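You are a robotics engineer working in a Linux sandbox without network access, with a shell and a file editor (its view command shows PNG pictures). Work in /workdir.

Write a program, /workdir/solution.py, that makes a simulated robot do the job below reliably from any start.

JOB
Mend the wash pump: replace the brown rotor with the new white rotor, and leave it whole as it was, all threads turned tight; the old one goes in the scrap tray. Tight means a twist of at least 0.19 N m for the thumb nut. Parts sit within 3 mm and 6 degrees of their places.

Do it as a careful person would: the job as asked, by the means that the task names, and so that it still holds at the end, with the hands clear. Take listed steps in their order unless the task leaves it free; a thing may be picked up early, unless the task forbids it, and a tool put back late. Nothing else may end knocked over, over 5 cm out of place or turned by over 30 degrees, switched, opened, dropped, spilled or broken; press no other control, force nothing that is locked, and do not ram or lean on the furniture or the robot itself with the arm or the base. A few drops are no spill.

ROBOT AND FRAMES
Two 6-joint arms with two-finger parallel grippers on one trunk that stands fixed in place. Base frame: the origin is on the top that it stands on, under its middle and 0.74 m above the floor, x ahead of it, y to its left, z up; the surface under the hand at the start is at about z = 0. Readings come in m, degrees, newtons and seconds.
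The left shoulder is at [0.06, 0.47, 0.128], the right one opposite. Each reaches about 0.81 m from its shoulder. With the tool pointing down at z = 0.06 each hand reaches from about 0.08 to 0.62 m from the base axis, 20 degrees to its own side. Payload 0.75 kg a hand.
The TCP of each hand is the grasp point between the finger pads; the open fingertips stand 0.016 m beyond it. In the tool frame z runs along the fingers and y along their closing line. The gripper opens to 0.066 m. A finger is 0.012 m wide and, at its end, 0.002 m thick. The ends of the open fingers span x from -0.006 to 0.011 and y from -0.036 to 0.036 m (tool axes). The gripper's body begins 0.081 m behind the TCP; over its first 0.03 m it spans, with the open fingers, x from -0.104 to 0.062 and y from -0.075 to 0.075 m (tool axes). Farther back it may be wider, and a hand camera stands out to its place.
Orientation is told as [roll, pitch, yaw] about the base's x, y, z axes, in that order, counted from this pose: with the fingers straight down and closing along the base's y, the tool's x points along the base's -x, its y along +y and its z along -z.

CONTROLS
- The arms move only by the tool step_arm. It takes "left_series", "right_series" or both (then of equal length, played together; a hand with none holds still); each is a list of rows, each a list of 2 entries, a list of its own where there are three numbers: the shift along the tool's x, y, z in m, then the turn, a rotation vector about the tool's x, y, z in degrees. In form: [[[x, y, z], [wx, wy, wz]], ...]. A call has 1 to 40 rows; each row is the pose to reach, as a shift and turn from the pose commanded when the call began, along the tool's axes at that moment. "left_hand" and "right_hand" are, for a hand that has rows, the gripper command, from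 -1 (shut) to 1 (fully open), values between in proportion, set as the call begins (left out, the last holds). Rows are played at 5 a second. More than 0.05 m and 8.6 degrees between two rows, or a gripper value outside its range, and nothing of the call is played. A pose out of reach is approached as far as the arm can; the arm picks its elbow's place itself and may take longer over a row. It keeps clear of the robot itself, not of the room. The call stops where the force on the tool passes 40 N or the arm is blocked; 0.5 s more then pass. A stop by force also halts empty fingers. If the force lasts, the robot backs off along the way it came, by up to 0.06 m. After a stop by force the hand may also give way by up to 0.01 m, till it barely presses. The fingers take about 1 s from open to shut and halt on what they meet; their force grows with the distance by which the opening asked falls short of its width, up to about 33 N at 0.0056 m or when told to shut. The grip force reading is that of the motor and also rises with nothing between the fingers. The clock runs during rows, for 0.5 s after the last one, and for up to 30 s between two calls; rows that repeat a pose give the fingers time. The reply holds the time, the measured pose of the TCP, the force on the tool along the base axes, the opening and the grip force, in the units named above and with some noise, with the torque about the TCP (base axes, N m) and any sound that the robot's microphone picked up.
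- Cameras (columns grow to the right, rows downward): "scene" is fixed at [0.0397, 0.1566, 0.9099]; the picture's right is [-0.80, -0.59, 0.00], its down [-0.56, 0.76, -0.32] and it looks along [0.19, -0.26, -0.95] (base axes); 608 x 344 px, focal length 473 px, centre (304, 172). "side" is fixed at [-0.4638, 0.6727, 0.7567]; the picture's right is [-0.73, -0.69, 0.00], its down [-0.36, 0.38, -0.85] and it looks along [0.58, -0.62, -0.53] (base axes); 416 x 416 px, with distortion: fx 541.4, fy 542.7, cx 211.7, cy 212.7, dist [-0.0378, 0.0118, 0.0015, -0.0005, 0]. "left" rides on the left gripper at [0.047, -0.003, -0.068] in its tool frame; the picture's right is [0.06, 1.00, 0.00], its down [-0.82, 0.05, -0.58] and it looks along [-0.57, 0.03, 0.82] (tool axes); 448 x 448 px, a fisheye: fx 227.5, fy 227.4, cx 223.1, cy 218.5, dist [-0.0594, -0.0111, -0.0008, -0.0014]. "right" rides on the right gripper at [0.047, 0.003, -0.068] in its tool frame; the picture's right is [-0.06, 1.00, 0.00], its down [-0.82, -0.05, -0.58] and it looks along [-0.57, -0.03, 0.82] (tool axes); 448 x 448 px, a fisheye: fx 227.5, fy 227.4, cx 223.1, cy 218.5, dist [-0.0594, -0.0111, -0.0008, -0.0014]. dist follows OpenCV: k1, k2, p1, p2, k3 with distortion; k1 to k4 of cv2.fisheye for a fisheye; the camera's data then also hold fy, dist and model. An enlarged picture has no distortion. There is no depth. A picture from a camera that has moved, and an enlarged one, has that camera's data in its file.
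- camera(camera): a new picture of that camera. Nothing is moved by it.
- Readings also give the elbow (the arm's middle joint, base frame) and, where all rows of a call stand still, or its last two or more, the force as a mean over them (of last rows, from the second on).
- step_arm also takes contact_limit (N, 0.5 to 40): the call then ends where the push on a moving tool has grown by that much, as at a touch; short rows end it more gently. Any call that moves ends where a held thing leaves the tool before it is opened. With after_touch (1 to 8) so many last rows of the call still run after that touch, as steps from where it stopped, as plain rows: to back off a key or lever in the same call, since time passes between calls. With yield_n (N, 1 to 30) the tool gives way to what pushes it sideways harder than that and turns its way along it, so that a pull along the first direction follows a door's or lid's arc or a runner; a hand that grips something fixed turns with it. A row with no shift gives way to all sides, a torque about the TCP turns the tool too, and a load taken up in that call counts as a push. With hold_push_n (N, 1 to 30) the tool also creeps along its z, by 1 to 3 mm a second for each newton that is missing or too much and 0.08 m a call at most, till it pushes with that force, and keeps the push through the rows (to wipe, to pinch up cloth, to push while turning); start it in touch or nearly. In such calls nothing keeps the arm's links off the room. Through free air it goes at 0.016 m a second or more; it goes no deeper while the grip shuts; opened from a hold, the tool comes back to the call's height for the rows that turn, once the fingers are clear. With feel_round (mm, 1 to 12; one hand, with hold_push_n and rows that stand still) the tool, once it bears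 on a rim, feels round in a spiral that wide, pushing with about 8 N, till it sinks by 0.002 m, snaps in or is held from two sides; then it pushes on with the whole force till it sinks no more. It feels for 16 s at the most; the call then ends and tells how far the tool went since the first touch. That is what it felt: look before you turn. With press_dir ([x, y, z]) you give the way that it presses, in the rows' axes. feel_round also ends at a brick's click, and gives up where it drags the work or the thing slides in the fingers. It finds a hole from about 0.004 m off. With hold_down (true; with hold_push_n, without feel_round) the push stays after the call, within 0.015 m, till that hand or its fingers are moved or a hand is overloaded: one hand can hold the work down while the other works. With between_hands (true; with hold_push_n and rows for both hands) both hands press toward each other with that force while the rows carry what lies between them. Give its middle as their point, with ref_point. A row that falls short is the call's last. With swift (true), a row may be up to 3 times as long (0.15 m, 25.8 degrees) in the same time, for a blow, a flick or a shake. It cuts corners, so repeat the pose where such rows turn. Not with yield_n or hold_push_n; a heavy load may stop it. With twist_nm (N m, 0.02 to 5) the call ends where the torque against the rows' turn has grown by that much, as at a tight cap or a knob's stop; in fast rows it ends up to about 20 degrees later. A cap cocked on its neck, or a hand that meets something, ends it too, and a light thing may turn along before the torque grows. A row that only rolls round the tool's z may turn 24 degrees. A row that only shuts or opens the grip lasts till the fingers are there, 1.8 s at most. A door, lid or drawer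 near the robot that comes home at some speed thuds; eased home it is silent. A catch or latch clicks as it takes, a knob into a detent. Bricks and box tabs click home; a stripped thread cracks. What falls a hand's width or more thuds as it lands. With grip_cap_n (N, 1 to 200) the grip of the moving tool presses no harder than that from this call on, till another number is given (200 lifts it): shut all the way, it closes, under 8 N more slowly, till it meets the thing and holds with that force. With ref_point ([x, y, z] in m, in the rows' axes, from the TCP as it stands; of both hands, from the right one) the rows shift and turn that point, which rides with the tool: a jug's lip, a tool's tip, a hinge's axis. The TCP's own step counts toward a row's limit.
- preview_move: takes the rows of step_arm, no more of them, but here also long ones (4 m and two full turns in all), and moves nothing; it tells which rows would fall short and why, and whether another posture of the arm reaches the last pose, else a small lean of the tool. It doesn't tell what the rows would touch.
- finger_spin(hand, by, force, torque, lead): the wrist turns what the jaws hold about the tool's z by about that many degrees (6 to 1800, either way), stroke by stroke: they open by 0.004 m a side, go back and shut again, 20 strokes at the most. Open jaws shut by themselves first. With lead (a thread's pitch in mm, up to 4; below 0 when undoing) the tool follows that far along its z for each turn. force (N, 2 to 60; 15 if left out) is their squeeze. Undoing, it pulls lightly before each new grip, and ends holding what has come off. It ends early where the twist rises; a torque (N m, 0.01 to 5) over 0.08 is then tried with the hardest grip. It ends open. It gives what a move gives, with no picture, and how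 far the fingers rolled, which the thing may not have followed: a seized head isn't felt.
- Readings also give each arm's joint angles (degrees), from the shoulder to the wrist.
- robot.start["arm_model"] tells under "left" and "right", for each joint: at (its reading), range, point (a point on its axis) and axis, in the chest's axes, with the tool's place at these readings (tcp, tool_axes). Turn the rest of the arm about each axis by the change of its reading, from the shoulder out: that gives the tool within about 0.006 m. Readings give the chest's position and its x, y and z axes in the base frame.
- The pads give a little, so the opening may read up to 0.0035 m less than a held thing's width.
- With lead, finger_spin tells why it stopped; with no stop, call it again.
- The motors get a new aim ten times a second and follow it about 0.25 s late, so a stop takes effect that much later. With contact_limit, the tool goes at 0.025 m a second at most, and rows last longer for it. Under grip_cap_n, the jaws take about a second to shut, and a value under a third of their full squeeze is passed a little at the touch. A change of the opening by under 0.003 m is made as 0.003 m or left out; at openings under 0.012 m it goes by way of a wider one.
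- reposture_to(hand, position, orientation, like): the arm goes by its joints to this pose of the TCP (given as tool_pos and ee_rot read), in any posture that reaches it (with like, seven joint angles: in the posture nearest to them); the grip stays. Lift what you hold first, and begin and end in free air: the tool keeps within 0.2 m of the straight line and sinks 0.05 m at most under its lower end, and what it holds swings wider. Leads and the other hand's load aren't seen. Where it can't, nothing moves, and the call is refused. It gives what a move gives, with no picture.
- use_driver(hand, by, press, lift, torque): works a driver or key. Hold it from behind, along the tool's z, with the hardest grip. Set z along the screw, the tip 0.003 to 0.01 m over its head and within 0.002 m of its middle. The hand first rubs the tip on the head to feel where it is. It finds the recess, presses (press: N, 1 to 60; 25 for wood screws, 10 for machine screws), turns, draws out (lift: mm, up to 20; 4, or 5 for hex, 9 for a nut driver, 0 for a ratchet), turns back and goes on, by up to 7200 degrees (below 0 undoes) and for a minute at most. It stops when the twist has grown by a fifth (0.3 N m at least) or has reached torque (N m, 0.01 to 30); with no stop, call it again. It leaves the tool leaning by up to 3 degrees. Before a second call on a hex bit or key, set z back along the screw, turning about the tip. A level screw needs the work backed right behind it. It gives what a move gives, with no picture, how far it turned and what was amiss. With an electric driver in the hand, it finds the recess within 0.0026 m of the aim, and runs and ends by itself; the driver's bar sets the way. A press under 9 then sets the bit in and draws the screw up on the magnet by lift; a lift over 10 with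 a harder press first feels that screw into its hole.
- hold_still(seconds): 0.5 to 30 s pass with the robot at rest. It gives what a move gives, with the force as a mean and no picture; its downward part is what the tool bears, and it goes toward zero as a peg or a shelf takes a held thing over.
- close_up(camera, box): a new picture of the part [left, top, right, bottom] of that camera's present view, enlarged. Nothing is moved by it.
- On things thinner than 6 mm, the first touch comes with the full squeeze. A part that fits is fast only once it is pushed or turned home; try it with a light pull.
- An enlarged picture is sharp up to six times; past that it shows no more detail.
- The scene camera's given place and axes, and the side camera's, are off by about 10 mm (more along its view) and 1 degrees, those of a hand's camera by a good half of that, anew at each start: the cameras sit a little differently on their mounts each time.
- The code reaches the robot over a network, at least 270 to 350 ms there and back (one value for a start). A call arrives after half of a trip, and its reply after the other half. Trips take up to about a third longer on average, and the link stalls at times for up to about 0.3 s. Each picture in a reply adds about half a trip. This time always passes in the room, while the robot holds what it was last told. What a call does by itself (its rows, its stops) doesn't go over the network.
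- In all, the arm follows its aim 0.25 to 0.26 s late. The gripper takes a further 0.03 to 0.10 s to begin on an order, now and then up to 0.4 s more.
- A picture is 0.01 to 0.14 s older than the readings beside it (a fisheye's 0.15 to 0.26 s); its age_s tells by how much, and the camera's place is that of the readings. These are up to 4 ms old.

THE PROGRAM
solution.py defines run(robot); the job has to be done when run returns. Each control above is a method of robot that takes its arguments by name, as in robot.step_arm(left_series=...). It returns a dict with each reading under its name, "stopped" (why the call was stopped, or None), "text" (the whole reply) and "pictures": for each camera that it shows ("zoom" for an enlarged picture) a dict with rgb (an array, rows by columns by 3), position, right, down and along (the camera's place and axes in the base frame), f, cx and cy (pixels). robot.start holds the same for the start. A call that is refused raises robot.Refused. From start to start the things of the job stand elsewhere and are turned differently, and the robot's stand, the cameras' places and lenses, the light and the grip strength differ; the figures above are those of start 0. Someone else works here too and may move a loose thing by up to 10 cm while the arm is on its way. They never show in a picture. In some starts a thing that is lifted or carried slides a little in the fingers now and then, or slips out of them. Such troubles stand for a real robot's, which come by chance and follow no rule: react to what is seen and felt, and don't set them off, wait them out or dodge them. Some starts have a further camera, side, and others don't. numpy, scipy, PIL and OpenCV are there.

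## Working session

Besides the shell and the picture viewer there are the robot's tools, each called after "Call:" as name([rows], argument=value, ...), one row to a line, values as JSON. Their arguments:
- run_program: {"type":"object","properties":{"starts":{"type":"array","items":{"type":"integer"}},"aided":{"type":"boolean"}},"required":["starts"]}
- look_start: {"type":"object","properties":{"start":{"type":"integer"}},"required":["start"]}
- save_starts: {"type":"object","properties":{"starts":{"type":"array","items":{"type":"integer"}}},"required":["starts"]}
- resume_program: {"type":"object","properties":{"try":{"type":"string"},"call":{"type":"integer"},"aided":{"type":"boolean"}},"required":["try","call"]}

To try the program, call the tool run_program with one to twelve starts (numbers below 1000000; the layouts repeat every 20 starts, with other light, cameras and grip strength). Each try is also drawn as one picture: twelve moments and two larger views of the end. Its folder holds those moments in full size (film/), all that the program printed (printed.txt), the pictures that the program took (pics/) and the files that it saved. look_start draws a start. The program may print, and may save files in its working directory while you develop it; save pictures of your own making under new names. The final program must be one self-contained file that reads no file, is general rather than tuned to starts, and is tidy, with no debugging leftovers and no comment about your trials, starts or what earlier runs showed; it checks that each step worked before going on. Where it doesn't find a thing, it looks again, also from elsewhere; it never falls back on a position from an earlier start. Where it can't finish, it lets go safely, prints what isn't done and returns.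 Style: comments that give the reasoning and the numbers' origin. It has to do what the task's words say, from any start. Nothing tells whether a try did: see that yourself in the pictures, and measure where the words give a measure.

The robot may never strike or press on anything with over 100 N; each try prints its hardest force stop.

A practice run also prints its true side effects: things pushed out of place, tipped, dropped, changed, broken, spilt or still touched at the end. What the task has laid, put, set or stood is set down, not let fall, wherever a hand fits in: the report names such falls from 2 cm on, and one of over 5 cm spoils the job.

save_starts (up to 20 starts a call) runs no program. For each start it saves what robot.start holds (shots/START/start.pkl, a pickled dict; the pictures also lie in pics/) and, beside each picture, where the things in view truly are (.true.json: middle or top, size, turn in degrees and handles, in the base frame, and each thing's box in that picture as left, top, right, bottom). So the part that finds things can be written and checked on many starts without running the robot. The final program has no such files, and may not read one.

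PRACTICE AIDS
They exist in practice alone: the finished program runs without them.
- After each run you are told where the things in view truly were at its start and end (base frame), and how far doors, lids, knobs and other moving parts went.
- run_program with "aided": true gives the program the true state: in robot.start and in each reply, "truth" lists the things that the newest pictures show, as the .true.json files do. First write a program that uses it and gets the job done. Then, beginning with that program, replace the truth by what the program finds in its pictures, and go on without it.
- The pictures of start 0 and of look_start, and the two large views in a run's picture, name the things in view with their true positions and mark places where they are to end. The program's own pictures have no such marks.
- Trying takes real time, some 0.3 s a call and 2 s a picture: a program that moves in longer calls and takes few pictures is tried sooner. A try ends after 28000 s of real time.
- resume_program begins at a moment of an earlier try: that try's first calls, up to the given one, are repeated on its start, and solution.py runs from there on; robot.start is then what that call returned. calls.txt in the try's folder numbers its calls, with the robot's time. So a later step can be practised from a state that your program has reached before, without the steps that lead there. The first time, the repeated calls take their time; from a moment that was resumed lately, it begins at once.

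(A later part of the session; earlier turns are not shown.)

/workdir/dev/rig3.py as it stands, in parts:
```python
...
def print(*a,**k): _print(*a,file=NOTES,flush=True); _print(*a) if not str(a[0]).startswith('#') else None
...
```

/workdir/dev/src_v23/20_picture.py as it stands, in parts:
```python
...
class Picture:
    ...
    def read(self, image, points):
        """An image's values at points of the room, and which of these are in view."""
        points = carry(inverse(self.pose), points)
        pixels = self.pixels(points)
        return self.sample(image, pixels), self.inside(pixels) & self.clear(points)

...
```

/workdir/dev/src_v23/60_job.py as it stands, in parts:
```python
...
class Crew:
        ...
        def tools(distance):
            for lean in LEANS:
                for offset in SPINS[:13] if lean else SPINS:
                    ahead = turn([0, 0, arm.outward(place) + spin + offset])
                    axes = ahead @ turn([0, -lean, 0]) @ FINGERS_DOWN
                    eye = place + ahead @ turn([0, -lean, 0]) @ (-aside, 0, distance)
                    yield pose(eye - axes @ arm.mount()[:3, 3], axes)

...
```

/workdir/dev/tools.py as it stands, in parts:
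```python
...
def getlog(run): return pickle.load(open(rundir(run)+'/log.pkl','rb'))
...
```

```bash
cd /workdir && python - <<'E'
exec(open('/workdir/dev/tools.py').read())
def show(run,a,b,sel):
    L=getlog(run); print(run)
    for n in range(a,b):
        name,k,r=L[n]; t=r.get('truth'); c=None
        if name!='step_arm': continue
        for x in ((t['things'] if isinstance(t,dict) else t) if t else []):
            if x['name']=='thumb nut' and sel(x['centre']): c=(np.round(1000*np.array(x['centre'])),x['yaw'],x.get('tilt'))
        rows=k['left_series']
        print(n,len(rows),np.round(1000*np.array(rows[-1][0]),1),np.round(rows[-1][1]),k.get('left_hand'),'|',np.round(1000*np.array(r['left_tool_pos']),1),r['left_ee_rot'],'w',round(1000*r['left_width'],1),r['left_contact_force'],r['left_torque'],c,(r['stopped'] or '')[:20])
show('/workdir/runs/023_start210',150,212,lambda c:c[1]<0.05)
show('/workdir/runs/023_start219',84,145,lambda c:c[1]>0.1)
E
grep stroke runs/023_start219/notes.txt | head -14
```

```text
/workdir/runs/023_start210
150 23 [ 0.8  0.1 -0.7] [-0.  0.  0.] None | [273.  -21.1 111.9] [-5.6, 1.4, 139.7] w 35.9 [-0.9, 2.4, -1.5] [-0.02, -0.04, 0.04] (array([269., -21., 101.]), -39.0, 0) 
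151 18 [ 0.   0.  -0.8] [   0.    0. -300.] -1.0 | [272.9 -20.9 112.5] [-4.0, -4.1, 79.0] w 23.8 [0.2, 1.0, -0.5] [0.1, 0.07, -0.04] (array([269., -21., 102.]), -100.0, 0) 
153 18 [ 0.  0. -0.] [  0.   0. 299.] 0.07272727272727275 | [273.5 -20.9 113.5] [-5.5, 1.6, 141.2] w 35.9 [0.8, -0.7, -0.5] [-0.07, -0.04, 0.04] (array([269., -22., 102.]), -100.0, 0) 
154 17 [ 0.   0.  -0.8] [   0.    0. -298.] -1.0 | [273.1 -21.1 114.2] [-4.0, -4.3, 78.3] w 23.8 [0.1, -1.4, 0.3] [0.11, -0.03, -0.04] (array([269., -22., 103.]), -164.0, 0) 
156 17 [ 0.  0. -0.] [  0.   0. 298.] 0.07272727272727275 | [273.2 -21.6 114.4] [-5.4, 1.7, 141.1] w 35.9 [0.2, -1.2, -0.1] [0.04, 0.0, 0.04] (array([269., -22., 103.]), -163.0, 0) 
157 17 [ 0.   0.  -0.8] [   0.    0. -299.] -1.0 | [273.2 -21.7 115.5] [-4.0, -4.0, 78.9] w 23.8 [0.5, -1.0, 0.2] [-0.03, 0.01, -0.07] (array([269., -22., 104.]), 134.0, 0) 
159 6 [0. 0. 0.] [0. 0. 0.] -1.0 | [273.2 -21.7 115.5] [-4.0, -4.0, 79.0] w 23.8 [-0.1, 1.1, 0.4] [-0.04, -0.08, -0.08] (array([269., -22., 104.]), 135.0, 0) 
160 5 [ -0.4  -1.1 -13.6] [0. 0. 0.] None | [273.8 -22.5 129.5] [-4.2, -3.7, 79.1] w 23.8 [0.2, -1.2, 0.0] [0.09, 0.02, 0.01] (array([270., -23., 118.]), 134.0, 1) 
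161 5 [ -0.9  -1.  -15.9] [-0.  0. -0.] None | [273.1 -20.6 140.5] [-3.8, -4.2, 79.5] w 23.8 [-3.0, 5.5, -4.4] [-0.09, -0.01, 0.01] (array([269., -21., 129.]), 135.0, 0) 
163 6 [0. 0. 0.] [0. 0. 0.] 0.47878787878787876 | [272.9 -21.3 143.3] [-4.0, -4.0, 79.6] w 48.8 [-2.6, 6.0, -3.3] [-0.12, -0.04, -0.01] (array([269., -22., 103.]), 130.0, 0) 
165 6 [0. 0. 0.] [0. 0. 0.] -1.0 | [273.4 -21.3 145.9] [-4.0, -3.9, 79.6] w 0.0 [-0.6, 4.4, -0.8] [0.01, 0.02, 0.01] (array([269., -22., 103.]), 130.0, 0) 
166 6 [0. 0. 0.] [0. 0. 0.] 0.09090909090909083 | [273.9 -22.9 143.9] [-4.3, -3.6, 79.6] w 35.9 [2.8, -7.7, 1.7] [0.07, 0.01, -0.03] (array([269., -22., 103.]), 130.0, 0) 
167 9 [ -1.1  -3.3 -40.3] [ 0.  0. -1.] None | [273.5 -22.3 188.9] [-4.5, -3.3, 80.7] w 35.9 [-3.9, 9.7, -3.1] [-0.05, 0.01, -0.04] (array([269., -22., 103.]), 130.0, 0) 
168 6 [0. 0. 0.] [0. 0. 0.] 1.0 | [273.5 -23.2 188.7] [-4.5, -3.0, 80.7] w 65.9 [-0.6, 0.4, 0.4] [0.03, 0.06, 0.0] (array([269., -22., 103.]), 130.0, 0) 
169 20 [-18.8  15.9 -30.2] [  0.  -0. 120.] None | [260.8  -4.1 210.9] [5.1, -1.9, -38.8] w 65.9 [3.2, -10.9, 3.7] [0.07, 0.05, 0.05] (array([269., -22., 103.]), 130.0, 0) 
170 20 [ 8.7 -4.5 -0.7] [  1.   1. 150.] None | [251.5  -2.5 209.1] [-4.1, 3.9, 171.6] w 65.9 [3.8, -12.4, 4.4] [0.07, 0.05, 0.09] (array([269., -22., 103.]), 130.0, 0) 
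171 6 [ 7.  19.  25.6] [ 0. -0. 15.] None | [255.9 -16.6 193.6] [-4.7, 3.0, 156.3] w 65.9 [-4.1, 10.3, -3.7] [0.06, 0.04, 0.05] (array([269., -22., 103.]), 130.0, 0) 
175 20 [-12.   -8.6  -4. ] [  -0.    0. -148.] None | [249.4  -8.9 187.3] [5.8, 0.5, -56.1] w 65.9 [4.3, -11.6, 2.7] [0.08, 0.03, -0.08] (array([269., -22., 103.]), 130.0, 0) 
176 12 [-12.7  -5.4   3.4] [  0.   0. -67.] None | [251.1 -19.8 192.9] [2.0, -5.2, 10.6] w 65.9 [-3.5, 11.8, -4.0] [-0.1, -0.01, 0.01] (array([269., -22., 103.]), 130.0, 0) 
178 7 [-35.3   7.9   6.3] [ -0.   0. -25.] None | [281.4  -6.  190. ] [-0.1, -5.4, 35.5] w 65.9 [-5.0, 9.4, -3.9] [-0.05, -0.02, -0.08] (array([269., -22., 103.]), 130.0, 0) 
182 6 [0. 0. 0.] [0. 0. 0.] 0.07272727272727275 | [282.   -7.5 189.8] [-0.5, -5.3, 35.8] w 35.1 [1.4, -3.7, 3.6] [0.07, 0.06, -0.04] (array([269., -22., 103.]), 130.0, 0) 
183 20 [ 7.4  7.7 -3.6] [  0.  -0. 150.] None | [275.7  -5.  182.9] [2.3, 5.2, -113.5] w 35.1 [4.1, -10.0, 3.0] [0.0, -0.03, 0.03] (array([269., -22., 103.]), 130.0, 0) 
184 18 [-19.4   5.1  44.6] [ -0.   0. 106.] None | [274.2 -21.4 151.7] [-5.3, 2.0, 140.4] w 35.1 [-2.0, 3.4, 0.6] [0.1, 0.01, 0.06] (array([269., -22., 103.]), 130.0, 0) 
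185 23 [0. 0. 0.] [-0.  0.  0.] None | [272.8 -22.1 139.9] [-5.5, 1.3, 139.9] w 35.1 [2.5, -6.7, 1.4] [0.08, -0.02, 0.07] (array([269., -22., 103.]), 130.0, 0) 
189 9 [-1.1  2.2 27.2] [0. 0. 0.] None | [272.6 -21.1 111.8] [-5.7, 1.2, 139.8] w 35.1 [2.5, -6.7, 0.0] [0.03, 0.03, 0.0] (array([269., -22., 103.]), 130.0, 0) 
190 23 [ 0.  0. -0.] [ 0. -0.  0.] None | [273.  -21.8 114.2] [-5.6, 1.3, 139.6] w 35.1 [0.6, -2.1, -0.5] [-0.05, 0.01, -0.01] (array([269., -22., 103.]), 130.0, 0) 
191 34 [ 0.   0.  -0.8] [   0.    0. -300.] -1.0 | [283.3 -15.8 114.5] [2.6, 5.9, -117.4] w 0.0 [2.3, 0.1, -0.2] [0.01, -0.05, -0.11] (array([269., -30., 101.]), 121.0, 5) stopped in row 15 (l
192 6 [0. 0. 0.] [0. 0. 0.] 0.09090909090909083 | [284.8 -14.9 115.7] [2.7, 6.0, -117.2] w 35.9 [-0.8, 1.9, -0.9] [0.0, -0.01, 0.05] (array([269., -22., 103.]), 130.0, 0) 
193 9 [  6.5   2.  -46.5] [-0. -1. -1.] None | [284.8 -13.7 159.1] [2.8, 5.2, -116.3] w 35.9 [0.4, 0.0, -0.3] [-0.09, -0.06, -0.05] (array([269., -22., 103.]), 130.0, 0) 
194 6 [0. 0. 0.] [0. 0. 0.] 1.0 | [284.2 -12.7 159.7] [2.5, 5.4, -116.3] w 65.9 [-1.9, 6.4, -3.3] [-0.07, 0.01, -0.05] (array([269., -22., 103.]), 130.0, 0) 
195 20 [ 11.7  -6.1 -28. ] [   1.   -0. -123.] None | [278.9  -1.8 192.1] [2.1, -4.7, 6.0] w 65.9 [-3.9, 8.6, -2.4] [0.05, 0.04, -0.08] (array([269., -22., 103.]), 130.0, 0) 
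196 5 [-1.  -2.3 -0. ] [  0.   0. -29.] None | [279.8  -3.7 193.4] [-0.4, -4.9, 35.2] w 65.9 [-3.4, 8.4, -3.4] [0.0, 0.0, -0.03] (array([269., -22., 103.]), 130.0, 0) 
200 6 [0. 0. 0.] [0. 0. 0.] 0.07272727272727275 | [280.8  -4.7 192.9] [-0.6, -4.9, 35.7] w 35.1 [-1.6, 2.4, -0.9] [0.06, 0.05, -0.04] (array([269., -22., 103.]), 130.0, 0) 
201 20 [ 7.4  7.4 -5.9] [  0.  -0. 150.] None | [274.9  -3.5 187.2] [2.6, 4.7, -113.3] w 35.1 [4.9, -10.1, 1.7] [-0.02, 0.05, 0.01] (array([269., -22., 103.]), 130.0, 0) 
202 19 [-19.8   5.1  46.9] [ -0.   0. 106.] None | [273.5 -20.3 155.3] [-4.7, 2.7, 140.5] w 35.1 [0.2, -0.6, 2.7] [0.05, -0.03, 0.0] (array([269., -22., 103.]), 130.0, 0) 
203 23 [-0.  0.  0.] [0. 0. 0.] None | [271.7 -20.7 144.9] [-5.1, 1.6, 140.0] w 35.1 [-0.8, 1.9, -1.2] [0.03, -0.04, 0.01] (array([269., -22., 103.]), 130.0, 0) 
207 9 [ 0.3  3.2 30.5] [ 0. -0.  1.] None | [273.2 -23.4 118.3] [-5.4, 1.8, 139.7] w 35.1 [-0.3, 2.7, -0.9] [-0.02, -0.04, -0.07] (array([269., -22., 103.]), 130.0, 0) 
208 23 [0. 0. 0.] [-0.  0.  0.] None | [272.7 -22.2 113.5] [-5.4, 1.5, 139.4] w 35.1 [2.9, -5.4, 0.0] [0.1, 0.0, -0.02] (array([269., -22., 103.]), 130.0, 0) 
209 35 [ 0.   0.  -0.8] [   0.    0. -300.] -1.0 | [288.  -14.2 115.4] [0.1, 6.6, -142.5] w 0.0 [1.1, -0.3, 0.3] [-0.07, 0.0, 0.04] (array([269., -24., 103.]), 125.0, 1) stopped in row 13 (l
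210 6 [0. 0. 0.] [0. 0. 0.] 0.09090909090909083 | [287.4 -14.6 115.7] [0.1, 6.7, -142.7] w 35.9 [-1.4, 3.5, -1.2] [0.04, 0.01, 0.06] (array([269., -22., 103.]), 124.0, 0) 
211 9 [  3.8  -0.2 -43.3] [-0. -0. -1.] None | [284.6 -15.2 159.5] [0.3, 6.5, -142.4] w 35.9 [-3.1, 6.6, -2.1] [-0.01, 0.03, 0.04] (array([269., -22., 103.]), 124.0, 0) 
/workdir/runs/023_start219
85 17 [ 0.  0. -0.] [  0.   0. 298.] 0.07272727272727275 | [272.9 131.7 113.8] [-2.8, 1.2, 152.3] w 35.2 [-0.5, 0.3, -0.7] [0.12, 0.0, 0.03] (array([270., 133., 103.]), -166.0, 0) 
86 17 [ 0.   0.  -0.8] [   0.    0. -298.] -1.0 | [272.7 131.4 114.4] [-2.5, -1.9, 89.8] w 23.2 [-0.4, -0.3, -0.9] [-0.07, 0.03, -0.01] (array([269., 133., 103.]), 132.0, 0) 
88 17 [ 0.  0. -0.] [  0.   0. 299.] 0.07272727272727275 | [272.9 131.2 114.5] [-2.8, 1.3, 151.6] w 35.2 [-1.0, 2.1, -1.4] [-0.02, -0.01, 0.04] (array([270., 133., 103.]), 133.0, 0) 
89 18 [ 0.   0.  -0.8] [   0.    0. -299.] -1.0 | [272.7 131.6 114.6] [-2.4, -1.9, 89.6] w 23.2 [0.0, 0.9, -0.3] [-0.03, -0.04, -0.05] (array([269., 133., 103.]), 73.0, 0) 
91 6 [0. 0. 0.] [0. 0. 0.] -1.0 | [272.8 131.6 114.8] [-2.4, -1.9, 89.9] w 23.2 [-0.3, 0.5, 0.1] [-0.05, -0.04, -0.06] (array([269., 133., 103.]), 73.0, 0) 
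92 5 [ -1.1  -0.4 -12.1] [-0. -0.  0.] None | [272.8 133.2 124.3] [-2.3, -2.3, 89.9] w 23.2 [0.8, -1.1, -1.0] [0.04, 0.09, -0.05] (array([269., 132., 103.]), 75.0, 0) 
93 7 [ -0.6  -0.7 -16. ] [ 0. -0. -0.] None | [272.6 133.  132.5] [-2.5, -2.1, 90.0] w 0.0 [-0.9, 1.1, -1.1] [-0.05, 0.01, 0.01] (array([270., 133., 103.]), 76.0, 0) stopped in row 3 (le
94 6 [0. 0. 0.] [0. 0. 0.] 0.09090909090909083 | [272.7 132.9 132.5] [-2.5, -2.1, 90.0] w 36.0 [-0.9, 2.0, -0.3] [-0.06, -0.04, 0.05] (array([270., 133., 103.]), 76.0, 0) 
95 9 [ -1.8  -1.8 -42.1] [-0.  0. -1.] None | [272.7 133.1 170.3] [-2.3, -2.2, 90.4] w 36.0 [1.0, -1.9, -0.4] [0.06, -0.04, 0.0] (array([270., 133., 103.]), 76.0, 0) 
96 6 [0. 0. 0.] [0. 0. 0.] 1.0 | [272.7 133.8 171.2] [-2.3, -2.4, 90.4] w 66.0 [-0.5, 0.0, -1.7] [-0.01, 0.04, -0.01] (array([270., 133., 103.]), 76.0, 0) 
97 20 [  2.1 -32.1  -3.9] [-11.   8. 103.] None | [303.2 128.9 183.9] [2.2, 9.6, -12.9] w 66.0 [-0.1, -0.9, 1.0] [0.09, -0.02, 0.02] (array([270., 133., 103.]), 76.0, 0) 
101 9 [57.2 -1.3 -2.2] [  1. -12.  -5.] None | [252.  141.3 190.5] [2.0, -2.1, -8.5] w 66.0 [2.8, -4.5, 1.3] [0.01, 0.06, -0.03] (array([270., 133., 103.]), 76.0, 0) 
103 10 [-36.7 -14.6   6.6] [-0.  0. 50.] None | [283.1 121.3 192. ] [2.9, -1.0, -58.6] w 66.0 [-1.3, -0.3, 2.5] [0.06, 0.03, 0.05] (array([270., 133., 103.]), 76.0, 0) 
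107 6 [0. 0. 0.] [0. 0. 0.] 0.07272727272727275 | [283.2 122.3 191. ] [3.0, -0.7, -58.6] w 35.0 [-0.2, 1.3, 1.2] [-0.1, 0.02, -0.01] (array([270., 133., 103.]), 76.0, 0) 
108 20 [13.8 -4.2 -6.9] [ -0.  -0. 150.] None | [276.4 130.9 190. ] [-2.6, 1.4, 152.2] w 35.0 [3.2, -6.4, 0.5] [-0.01, -0.06, 0.07] (array([270., 133., 103.]), 76.0, 0) 
109 4 [-1.3  2.6 50.4] [-0. -0.  0.] None | [275.  132.6 147.6] [-2.2, 2.0, 151.6] w 35.0 [0.6, -1.1, 2.9] [0.04, 0.07, 0.03] (array([270., 133., 103.]), 76.0, 0) 
110 23 [ 0. -0.  0.] [ 0. -0. -0.] None | [273.  131.7 141.3] [-2.6, 1.4, 151.0] w 35.0 [-2.0, 1.9, -0.6] [0.02, 0.01, 0.04] (array([270., 133., 103.]), 76.0, 0) 
114 9 [-0.9  1.6 27.4] [ 0. -0.  0.] None | [273.  131.7 115.4] [-2.5, 1.5, 150.9] w 35.0 [-1.6, 2.5, -0.9] [-0.05, -0.07, -0.02] (array([270., 133., 103.]), 76.0, 0) 
115 23 [0. 0. 0.] [-0. -0. -0.] None | [272.1 131.6 113.4] [-2.7, 1.3, 150.8] w 35.0 [-1.3, -0.1, -1.0] [-0.05, 0.01, 0.04] (array([270., 133., 103.]), 76.0, 0) 
116 34 [ 0.   0.  -0.8] [   0.    0. -300.] -1.0 | [286.  143.4 114.3] [0.8, 4.1, -123.7] w 0.0 [-0.7, 2.0, 0.1] [-0.11, 0.04, 0.07] (array([269., 132., 103.]), 70.0, 0) stopped in row 13 (l
117 6 [0. 0. 0.] [0. 0. 0.] 0.09090909090909083 | [286.4 143.4 114.4] [0.8, 4.1, -123.9] w 36.0 [-1.2, 2.4, -0.9] [0.01, -0.05, 0.08] (array([269., 132., 103.]), 72.0, 0) 
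118 9 [  3.6   1.2 -41.9] [-0. -0. -0.] None | [285.6 143.9 152.2] [0.7, 4.0, -123.9] w 36.0 [0.1, 0.5, -0.8] [0.04, 0.05, -0.06] (array([269., 132., 103.]), 72.0, 0) 
119 6 [0. 0. 0.] [0. 0. 0.] 1.0 | [285.4 143.6 153. ] [0.7, 4.0, -123.9] w 66.0 [-1.5, 3.0, -2.3] [-0.09, 0.02, -0.02] (array([269., 132., 103.]), 72.0, 0) 
120 12 [-16.1  11.9 -26.5] [  0.  -1. -65.] None | [286.  123.9 182.5] [2.9, -0.1, -58.7] w 66.0 [-3.0, 5.5, -1.8] [0.0, -0.09, -0.04] (array([269., 132., 103.]), 72.0, 0) 
124 6 [0. 0. 0.] [0. 0. 0.] 0.07272727272727275 | [286.1 123.5 182.6] [2.9, -0.1, -58.6] w 35.0 [-2.0, 4.4, -1.8] [-0.03, -0.02, -0.08] (array([269., 132., 103.]), 72.0, 0) 
125 20 [14.5 -6.8 -3.2] [ -0.  -0. 150.] None | [274.6 129.8 181. ] [-2.6, 1.4, 151.6] w 35.0 [4.0, -5.7, 1.7] [-0.03, 0.07, 0.09] (array([269., 132., 103.]), 72.0, 0) 
126 4 [-1.1  2.3 42.6] [-0. -0.  0.] None | [273.1 129.9 146.6] [-2.1, 2.3, 150.9] w 35.0 [0.9, 0.2, 1.5] [0.08, 0.03, -0.05] (array([269., 132., 103.]), 72.0, 0) 
127 23 [0. 0. 0.] [ 0.  0. -0.] None | [271.  129.5 140.2] [-2.5, 1.4, 150.6] w 35.0 [-0.2, 0.6, -1.7] [-0.04, -0.07, 0.0] (array([269., 132., 103.]), 72.0, 0) 
131 9 [-0.4 -0.1 26.5] [ 0. -0.  0.] None | [272.9 130.4 116.9] [-2.6, 1.8, 150.8] w 35.0 [0.5, 0.3, -0.2] [0.01, -0.04, 0.02] (array([269., 132., 103.]), 72.0, 0) 
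132 23 [0. 0. 0.] [ 0. -0. -0.] None | [272.3 131.1 114.3] [-2.7, 1.3, 150.8] w 35.0 [-0.3, -0.1, -0.9] [-0.06, -0.03, 0.04] (array([269., 132., 103.]), 72.0, 0) 
133 34 [ 0.   0.  -0.8] [   0.    0. -300.] -1.0 | [272.4 130.6 114.9] [-2.5, -1.7, 90.2] w 23.6 [-0.5, 0.4, 0.1] [0.06, 0.03, -0.03] (array([269., 131., 104.]), 11.0, 0) 
135 18 [ 0.  0. -0.] [  0.   0. 299.] 0.07272727272727275 | [272.3 130.5 115. ] [-2.6, 1.4, 151.6] w 35.6 [0.2, 0.6, -1.4] [-0.04, -0.03, 0.07] (array([269., 131., 103.]), 11.0, 0) 
136 18 [ 0.   0.  -0.8] [   0.    0. -299.] -1.0 | [272.1 130.7 115.1] [-2.4, -1.7, 89.3] w 23.6 [0.8, 0.5, -0.5] [0.06, -0.05, -0.05] (array([269., 132., 103.]), -51.0, 0) 
138 17 [ 0.  0. -0.] [  0.   0. 299.] 0.07272727272727275 | [272.1 131.4 115.4] [-2.7, 1.3, 152.3] w 35.6 [-1.1, 2.0, -1.7] [-0.02, -0.07, 0.04] (array([269., 132., 103.]), -50.0, 0) 
139 17 [ 0.   0.  -0.8] [   0.    0. -298.] -1.0 | [272.9 130.9 116.3] [-2.5, -1.8, 89.4] w 23.6 [-0.2, 0.3, -1.1] [0.02, -0.04, -0.08] (array([269., 132., 104.]), -112.0, 0) 
141 6 [0. 0. 0.] [0. 0. 0.] -1.0 | [272.8 130.8 116.4] [-2.5, -1.7, 89.8] w 23.6 [0.2, 0.7, -0.2] [-0.03, 0.02, -0.06] (array([269., 132., 104.]), -112.0, 0) 
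142 5 [ -0.2  -1.2 -11.8] [ 0. -0.  0.] None | [272.8 131.1 126.2] [-2.4, -2.0, 89.7] w 23.6 [-0.9, 2.2, -1.7] [-0.02, 0.04, -0.03] (array([269., 132., 114.]), -112.0, 0) 
143 7 [ -0.6  -0.8 -16. ] [ 0. -0. -0.] None | [272.5 130.3 142.5] [-2.3, -1.9, 89.9] w 23.6 [-0.5, -0.9, -1.5] [0.0, -0.09, 0.05] (array([269., 131., 130.]), -112.0, 0) 
#66 stroke 1 10 False 90.52 [ 0.69  0.24 10.55] -0.09
#69 stroke 1 10 False 90.95 [-0.98  0.19 11.36] -0.06
#72 stroke 1 23 False 91.79 [-1.18  0.25 11.5 ] -0.08
#75 stroke 1 23 False 92.66 [-0.42  0.25 11.78] -0.08
#78 stroke 1 23 False 93.79 [-0.42  0.22 11.66] -0.09
#81 stroke 1 23 False 94.49 [-0.97  0.22 11.67] -0.07
#84 stroke 1 23 False 95.54 [-0.39  0.33 11.33] -0.08
#87 stroke 1 23 False 95.78 [-0.53 -0.13 11.88] -0.01
#90 stroke 1 23 False 95.95 [-0.32 -0.   11.92] -0.05
#134 stroke 1 10 False 96.18 [-0.34  0.19 11.96] -0.03
#137 stroke 1 23 False 95.83 [-0.44  0.16 12.52] -0.05
#140 stroke 1 23 False 96.51 [ 0.02  0.14 13.02] -0.08
#173 stroke 1 10 False 90.61 [ 0.19  0.23 10.18] -0.07
#177 stroke 1 10 False 91.39 [ 0.03  0.14 11.17] -0.06
```

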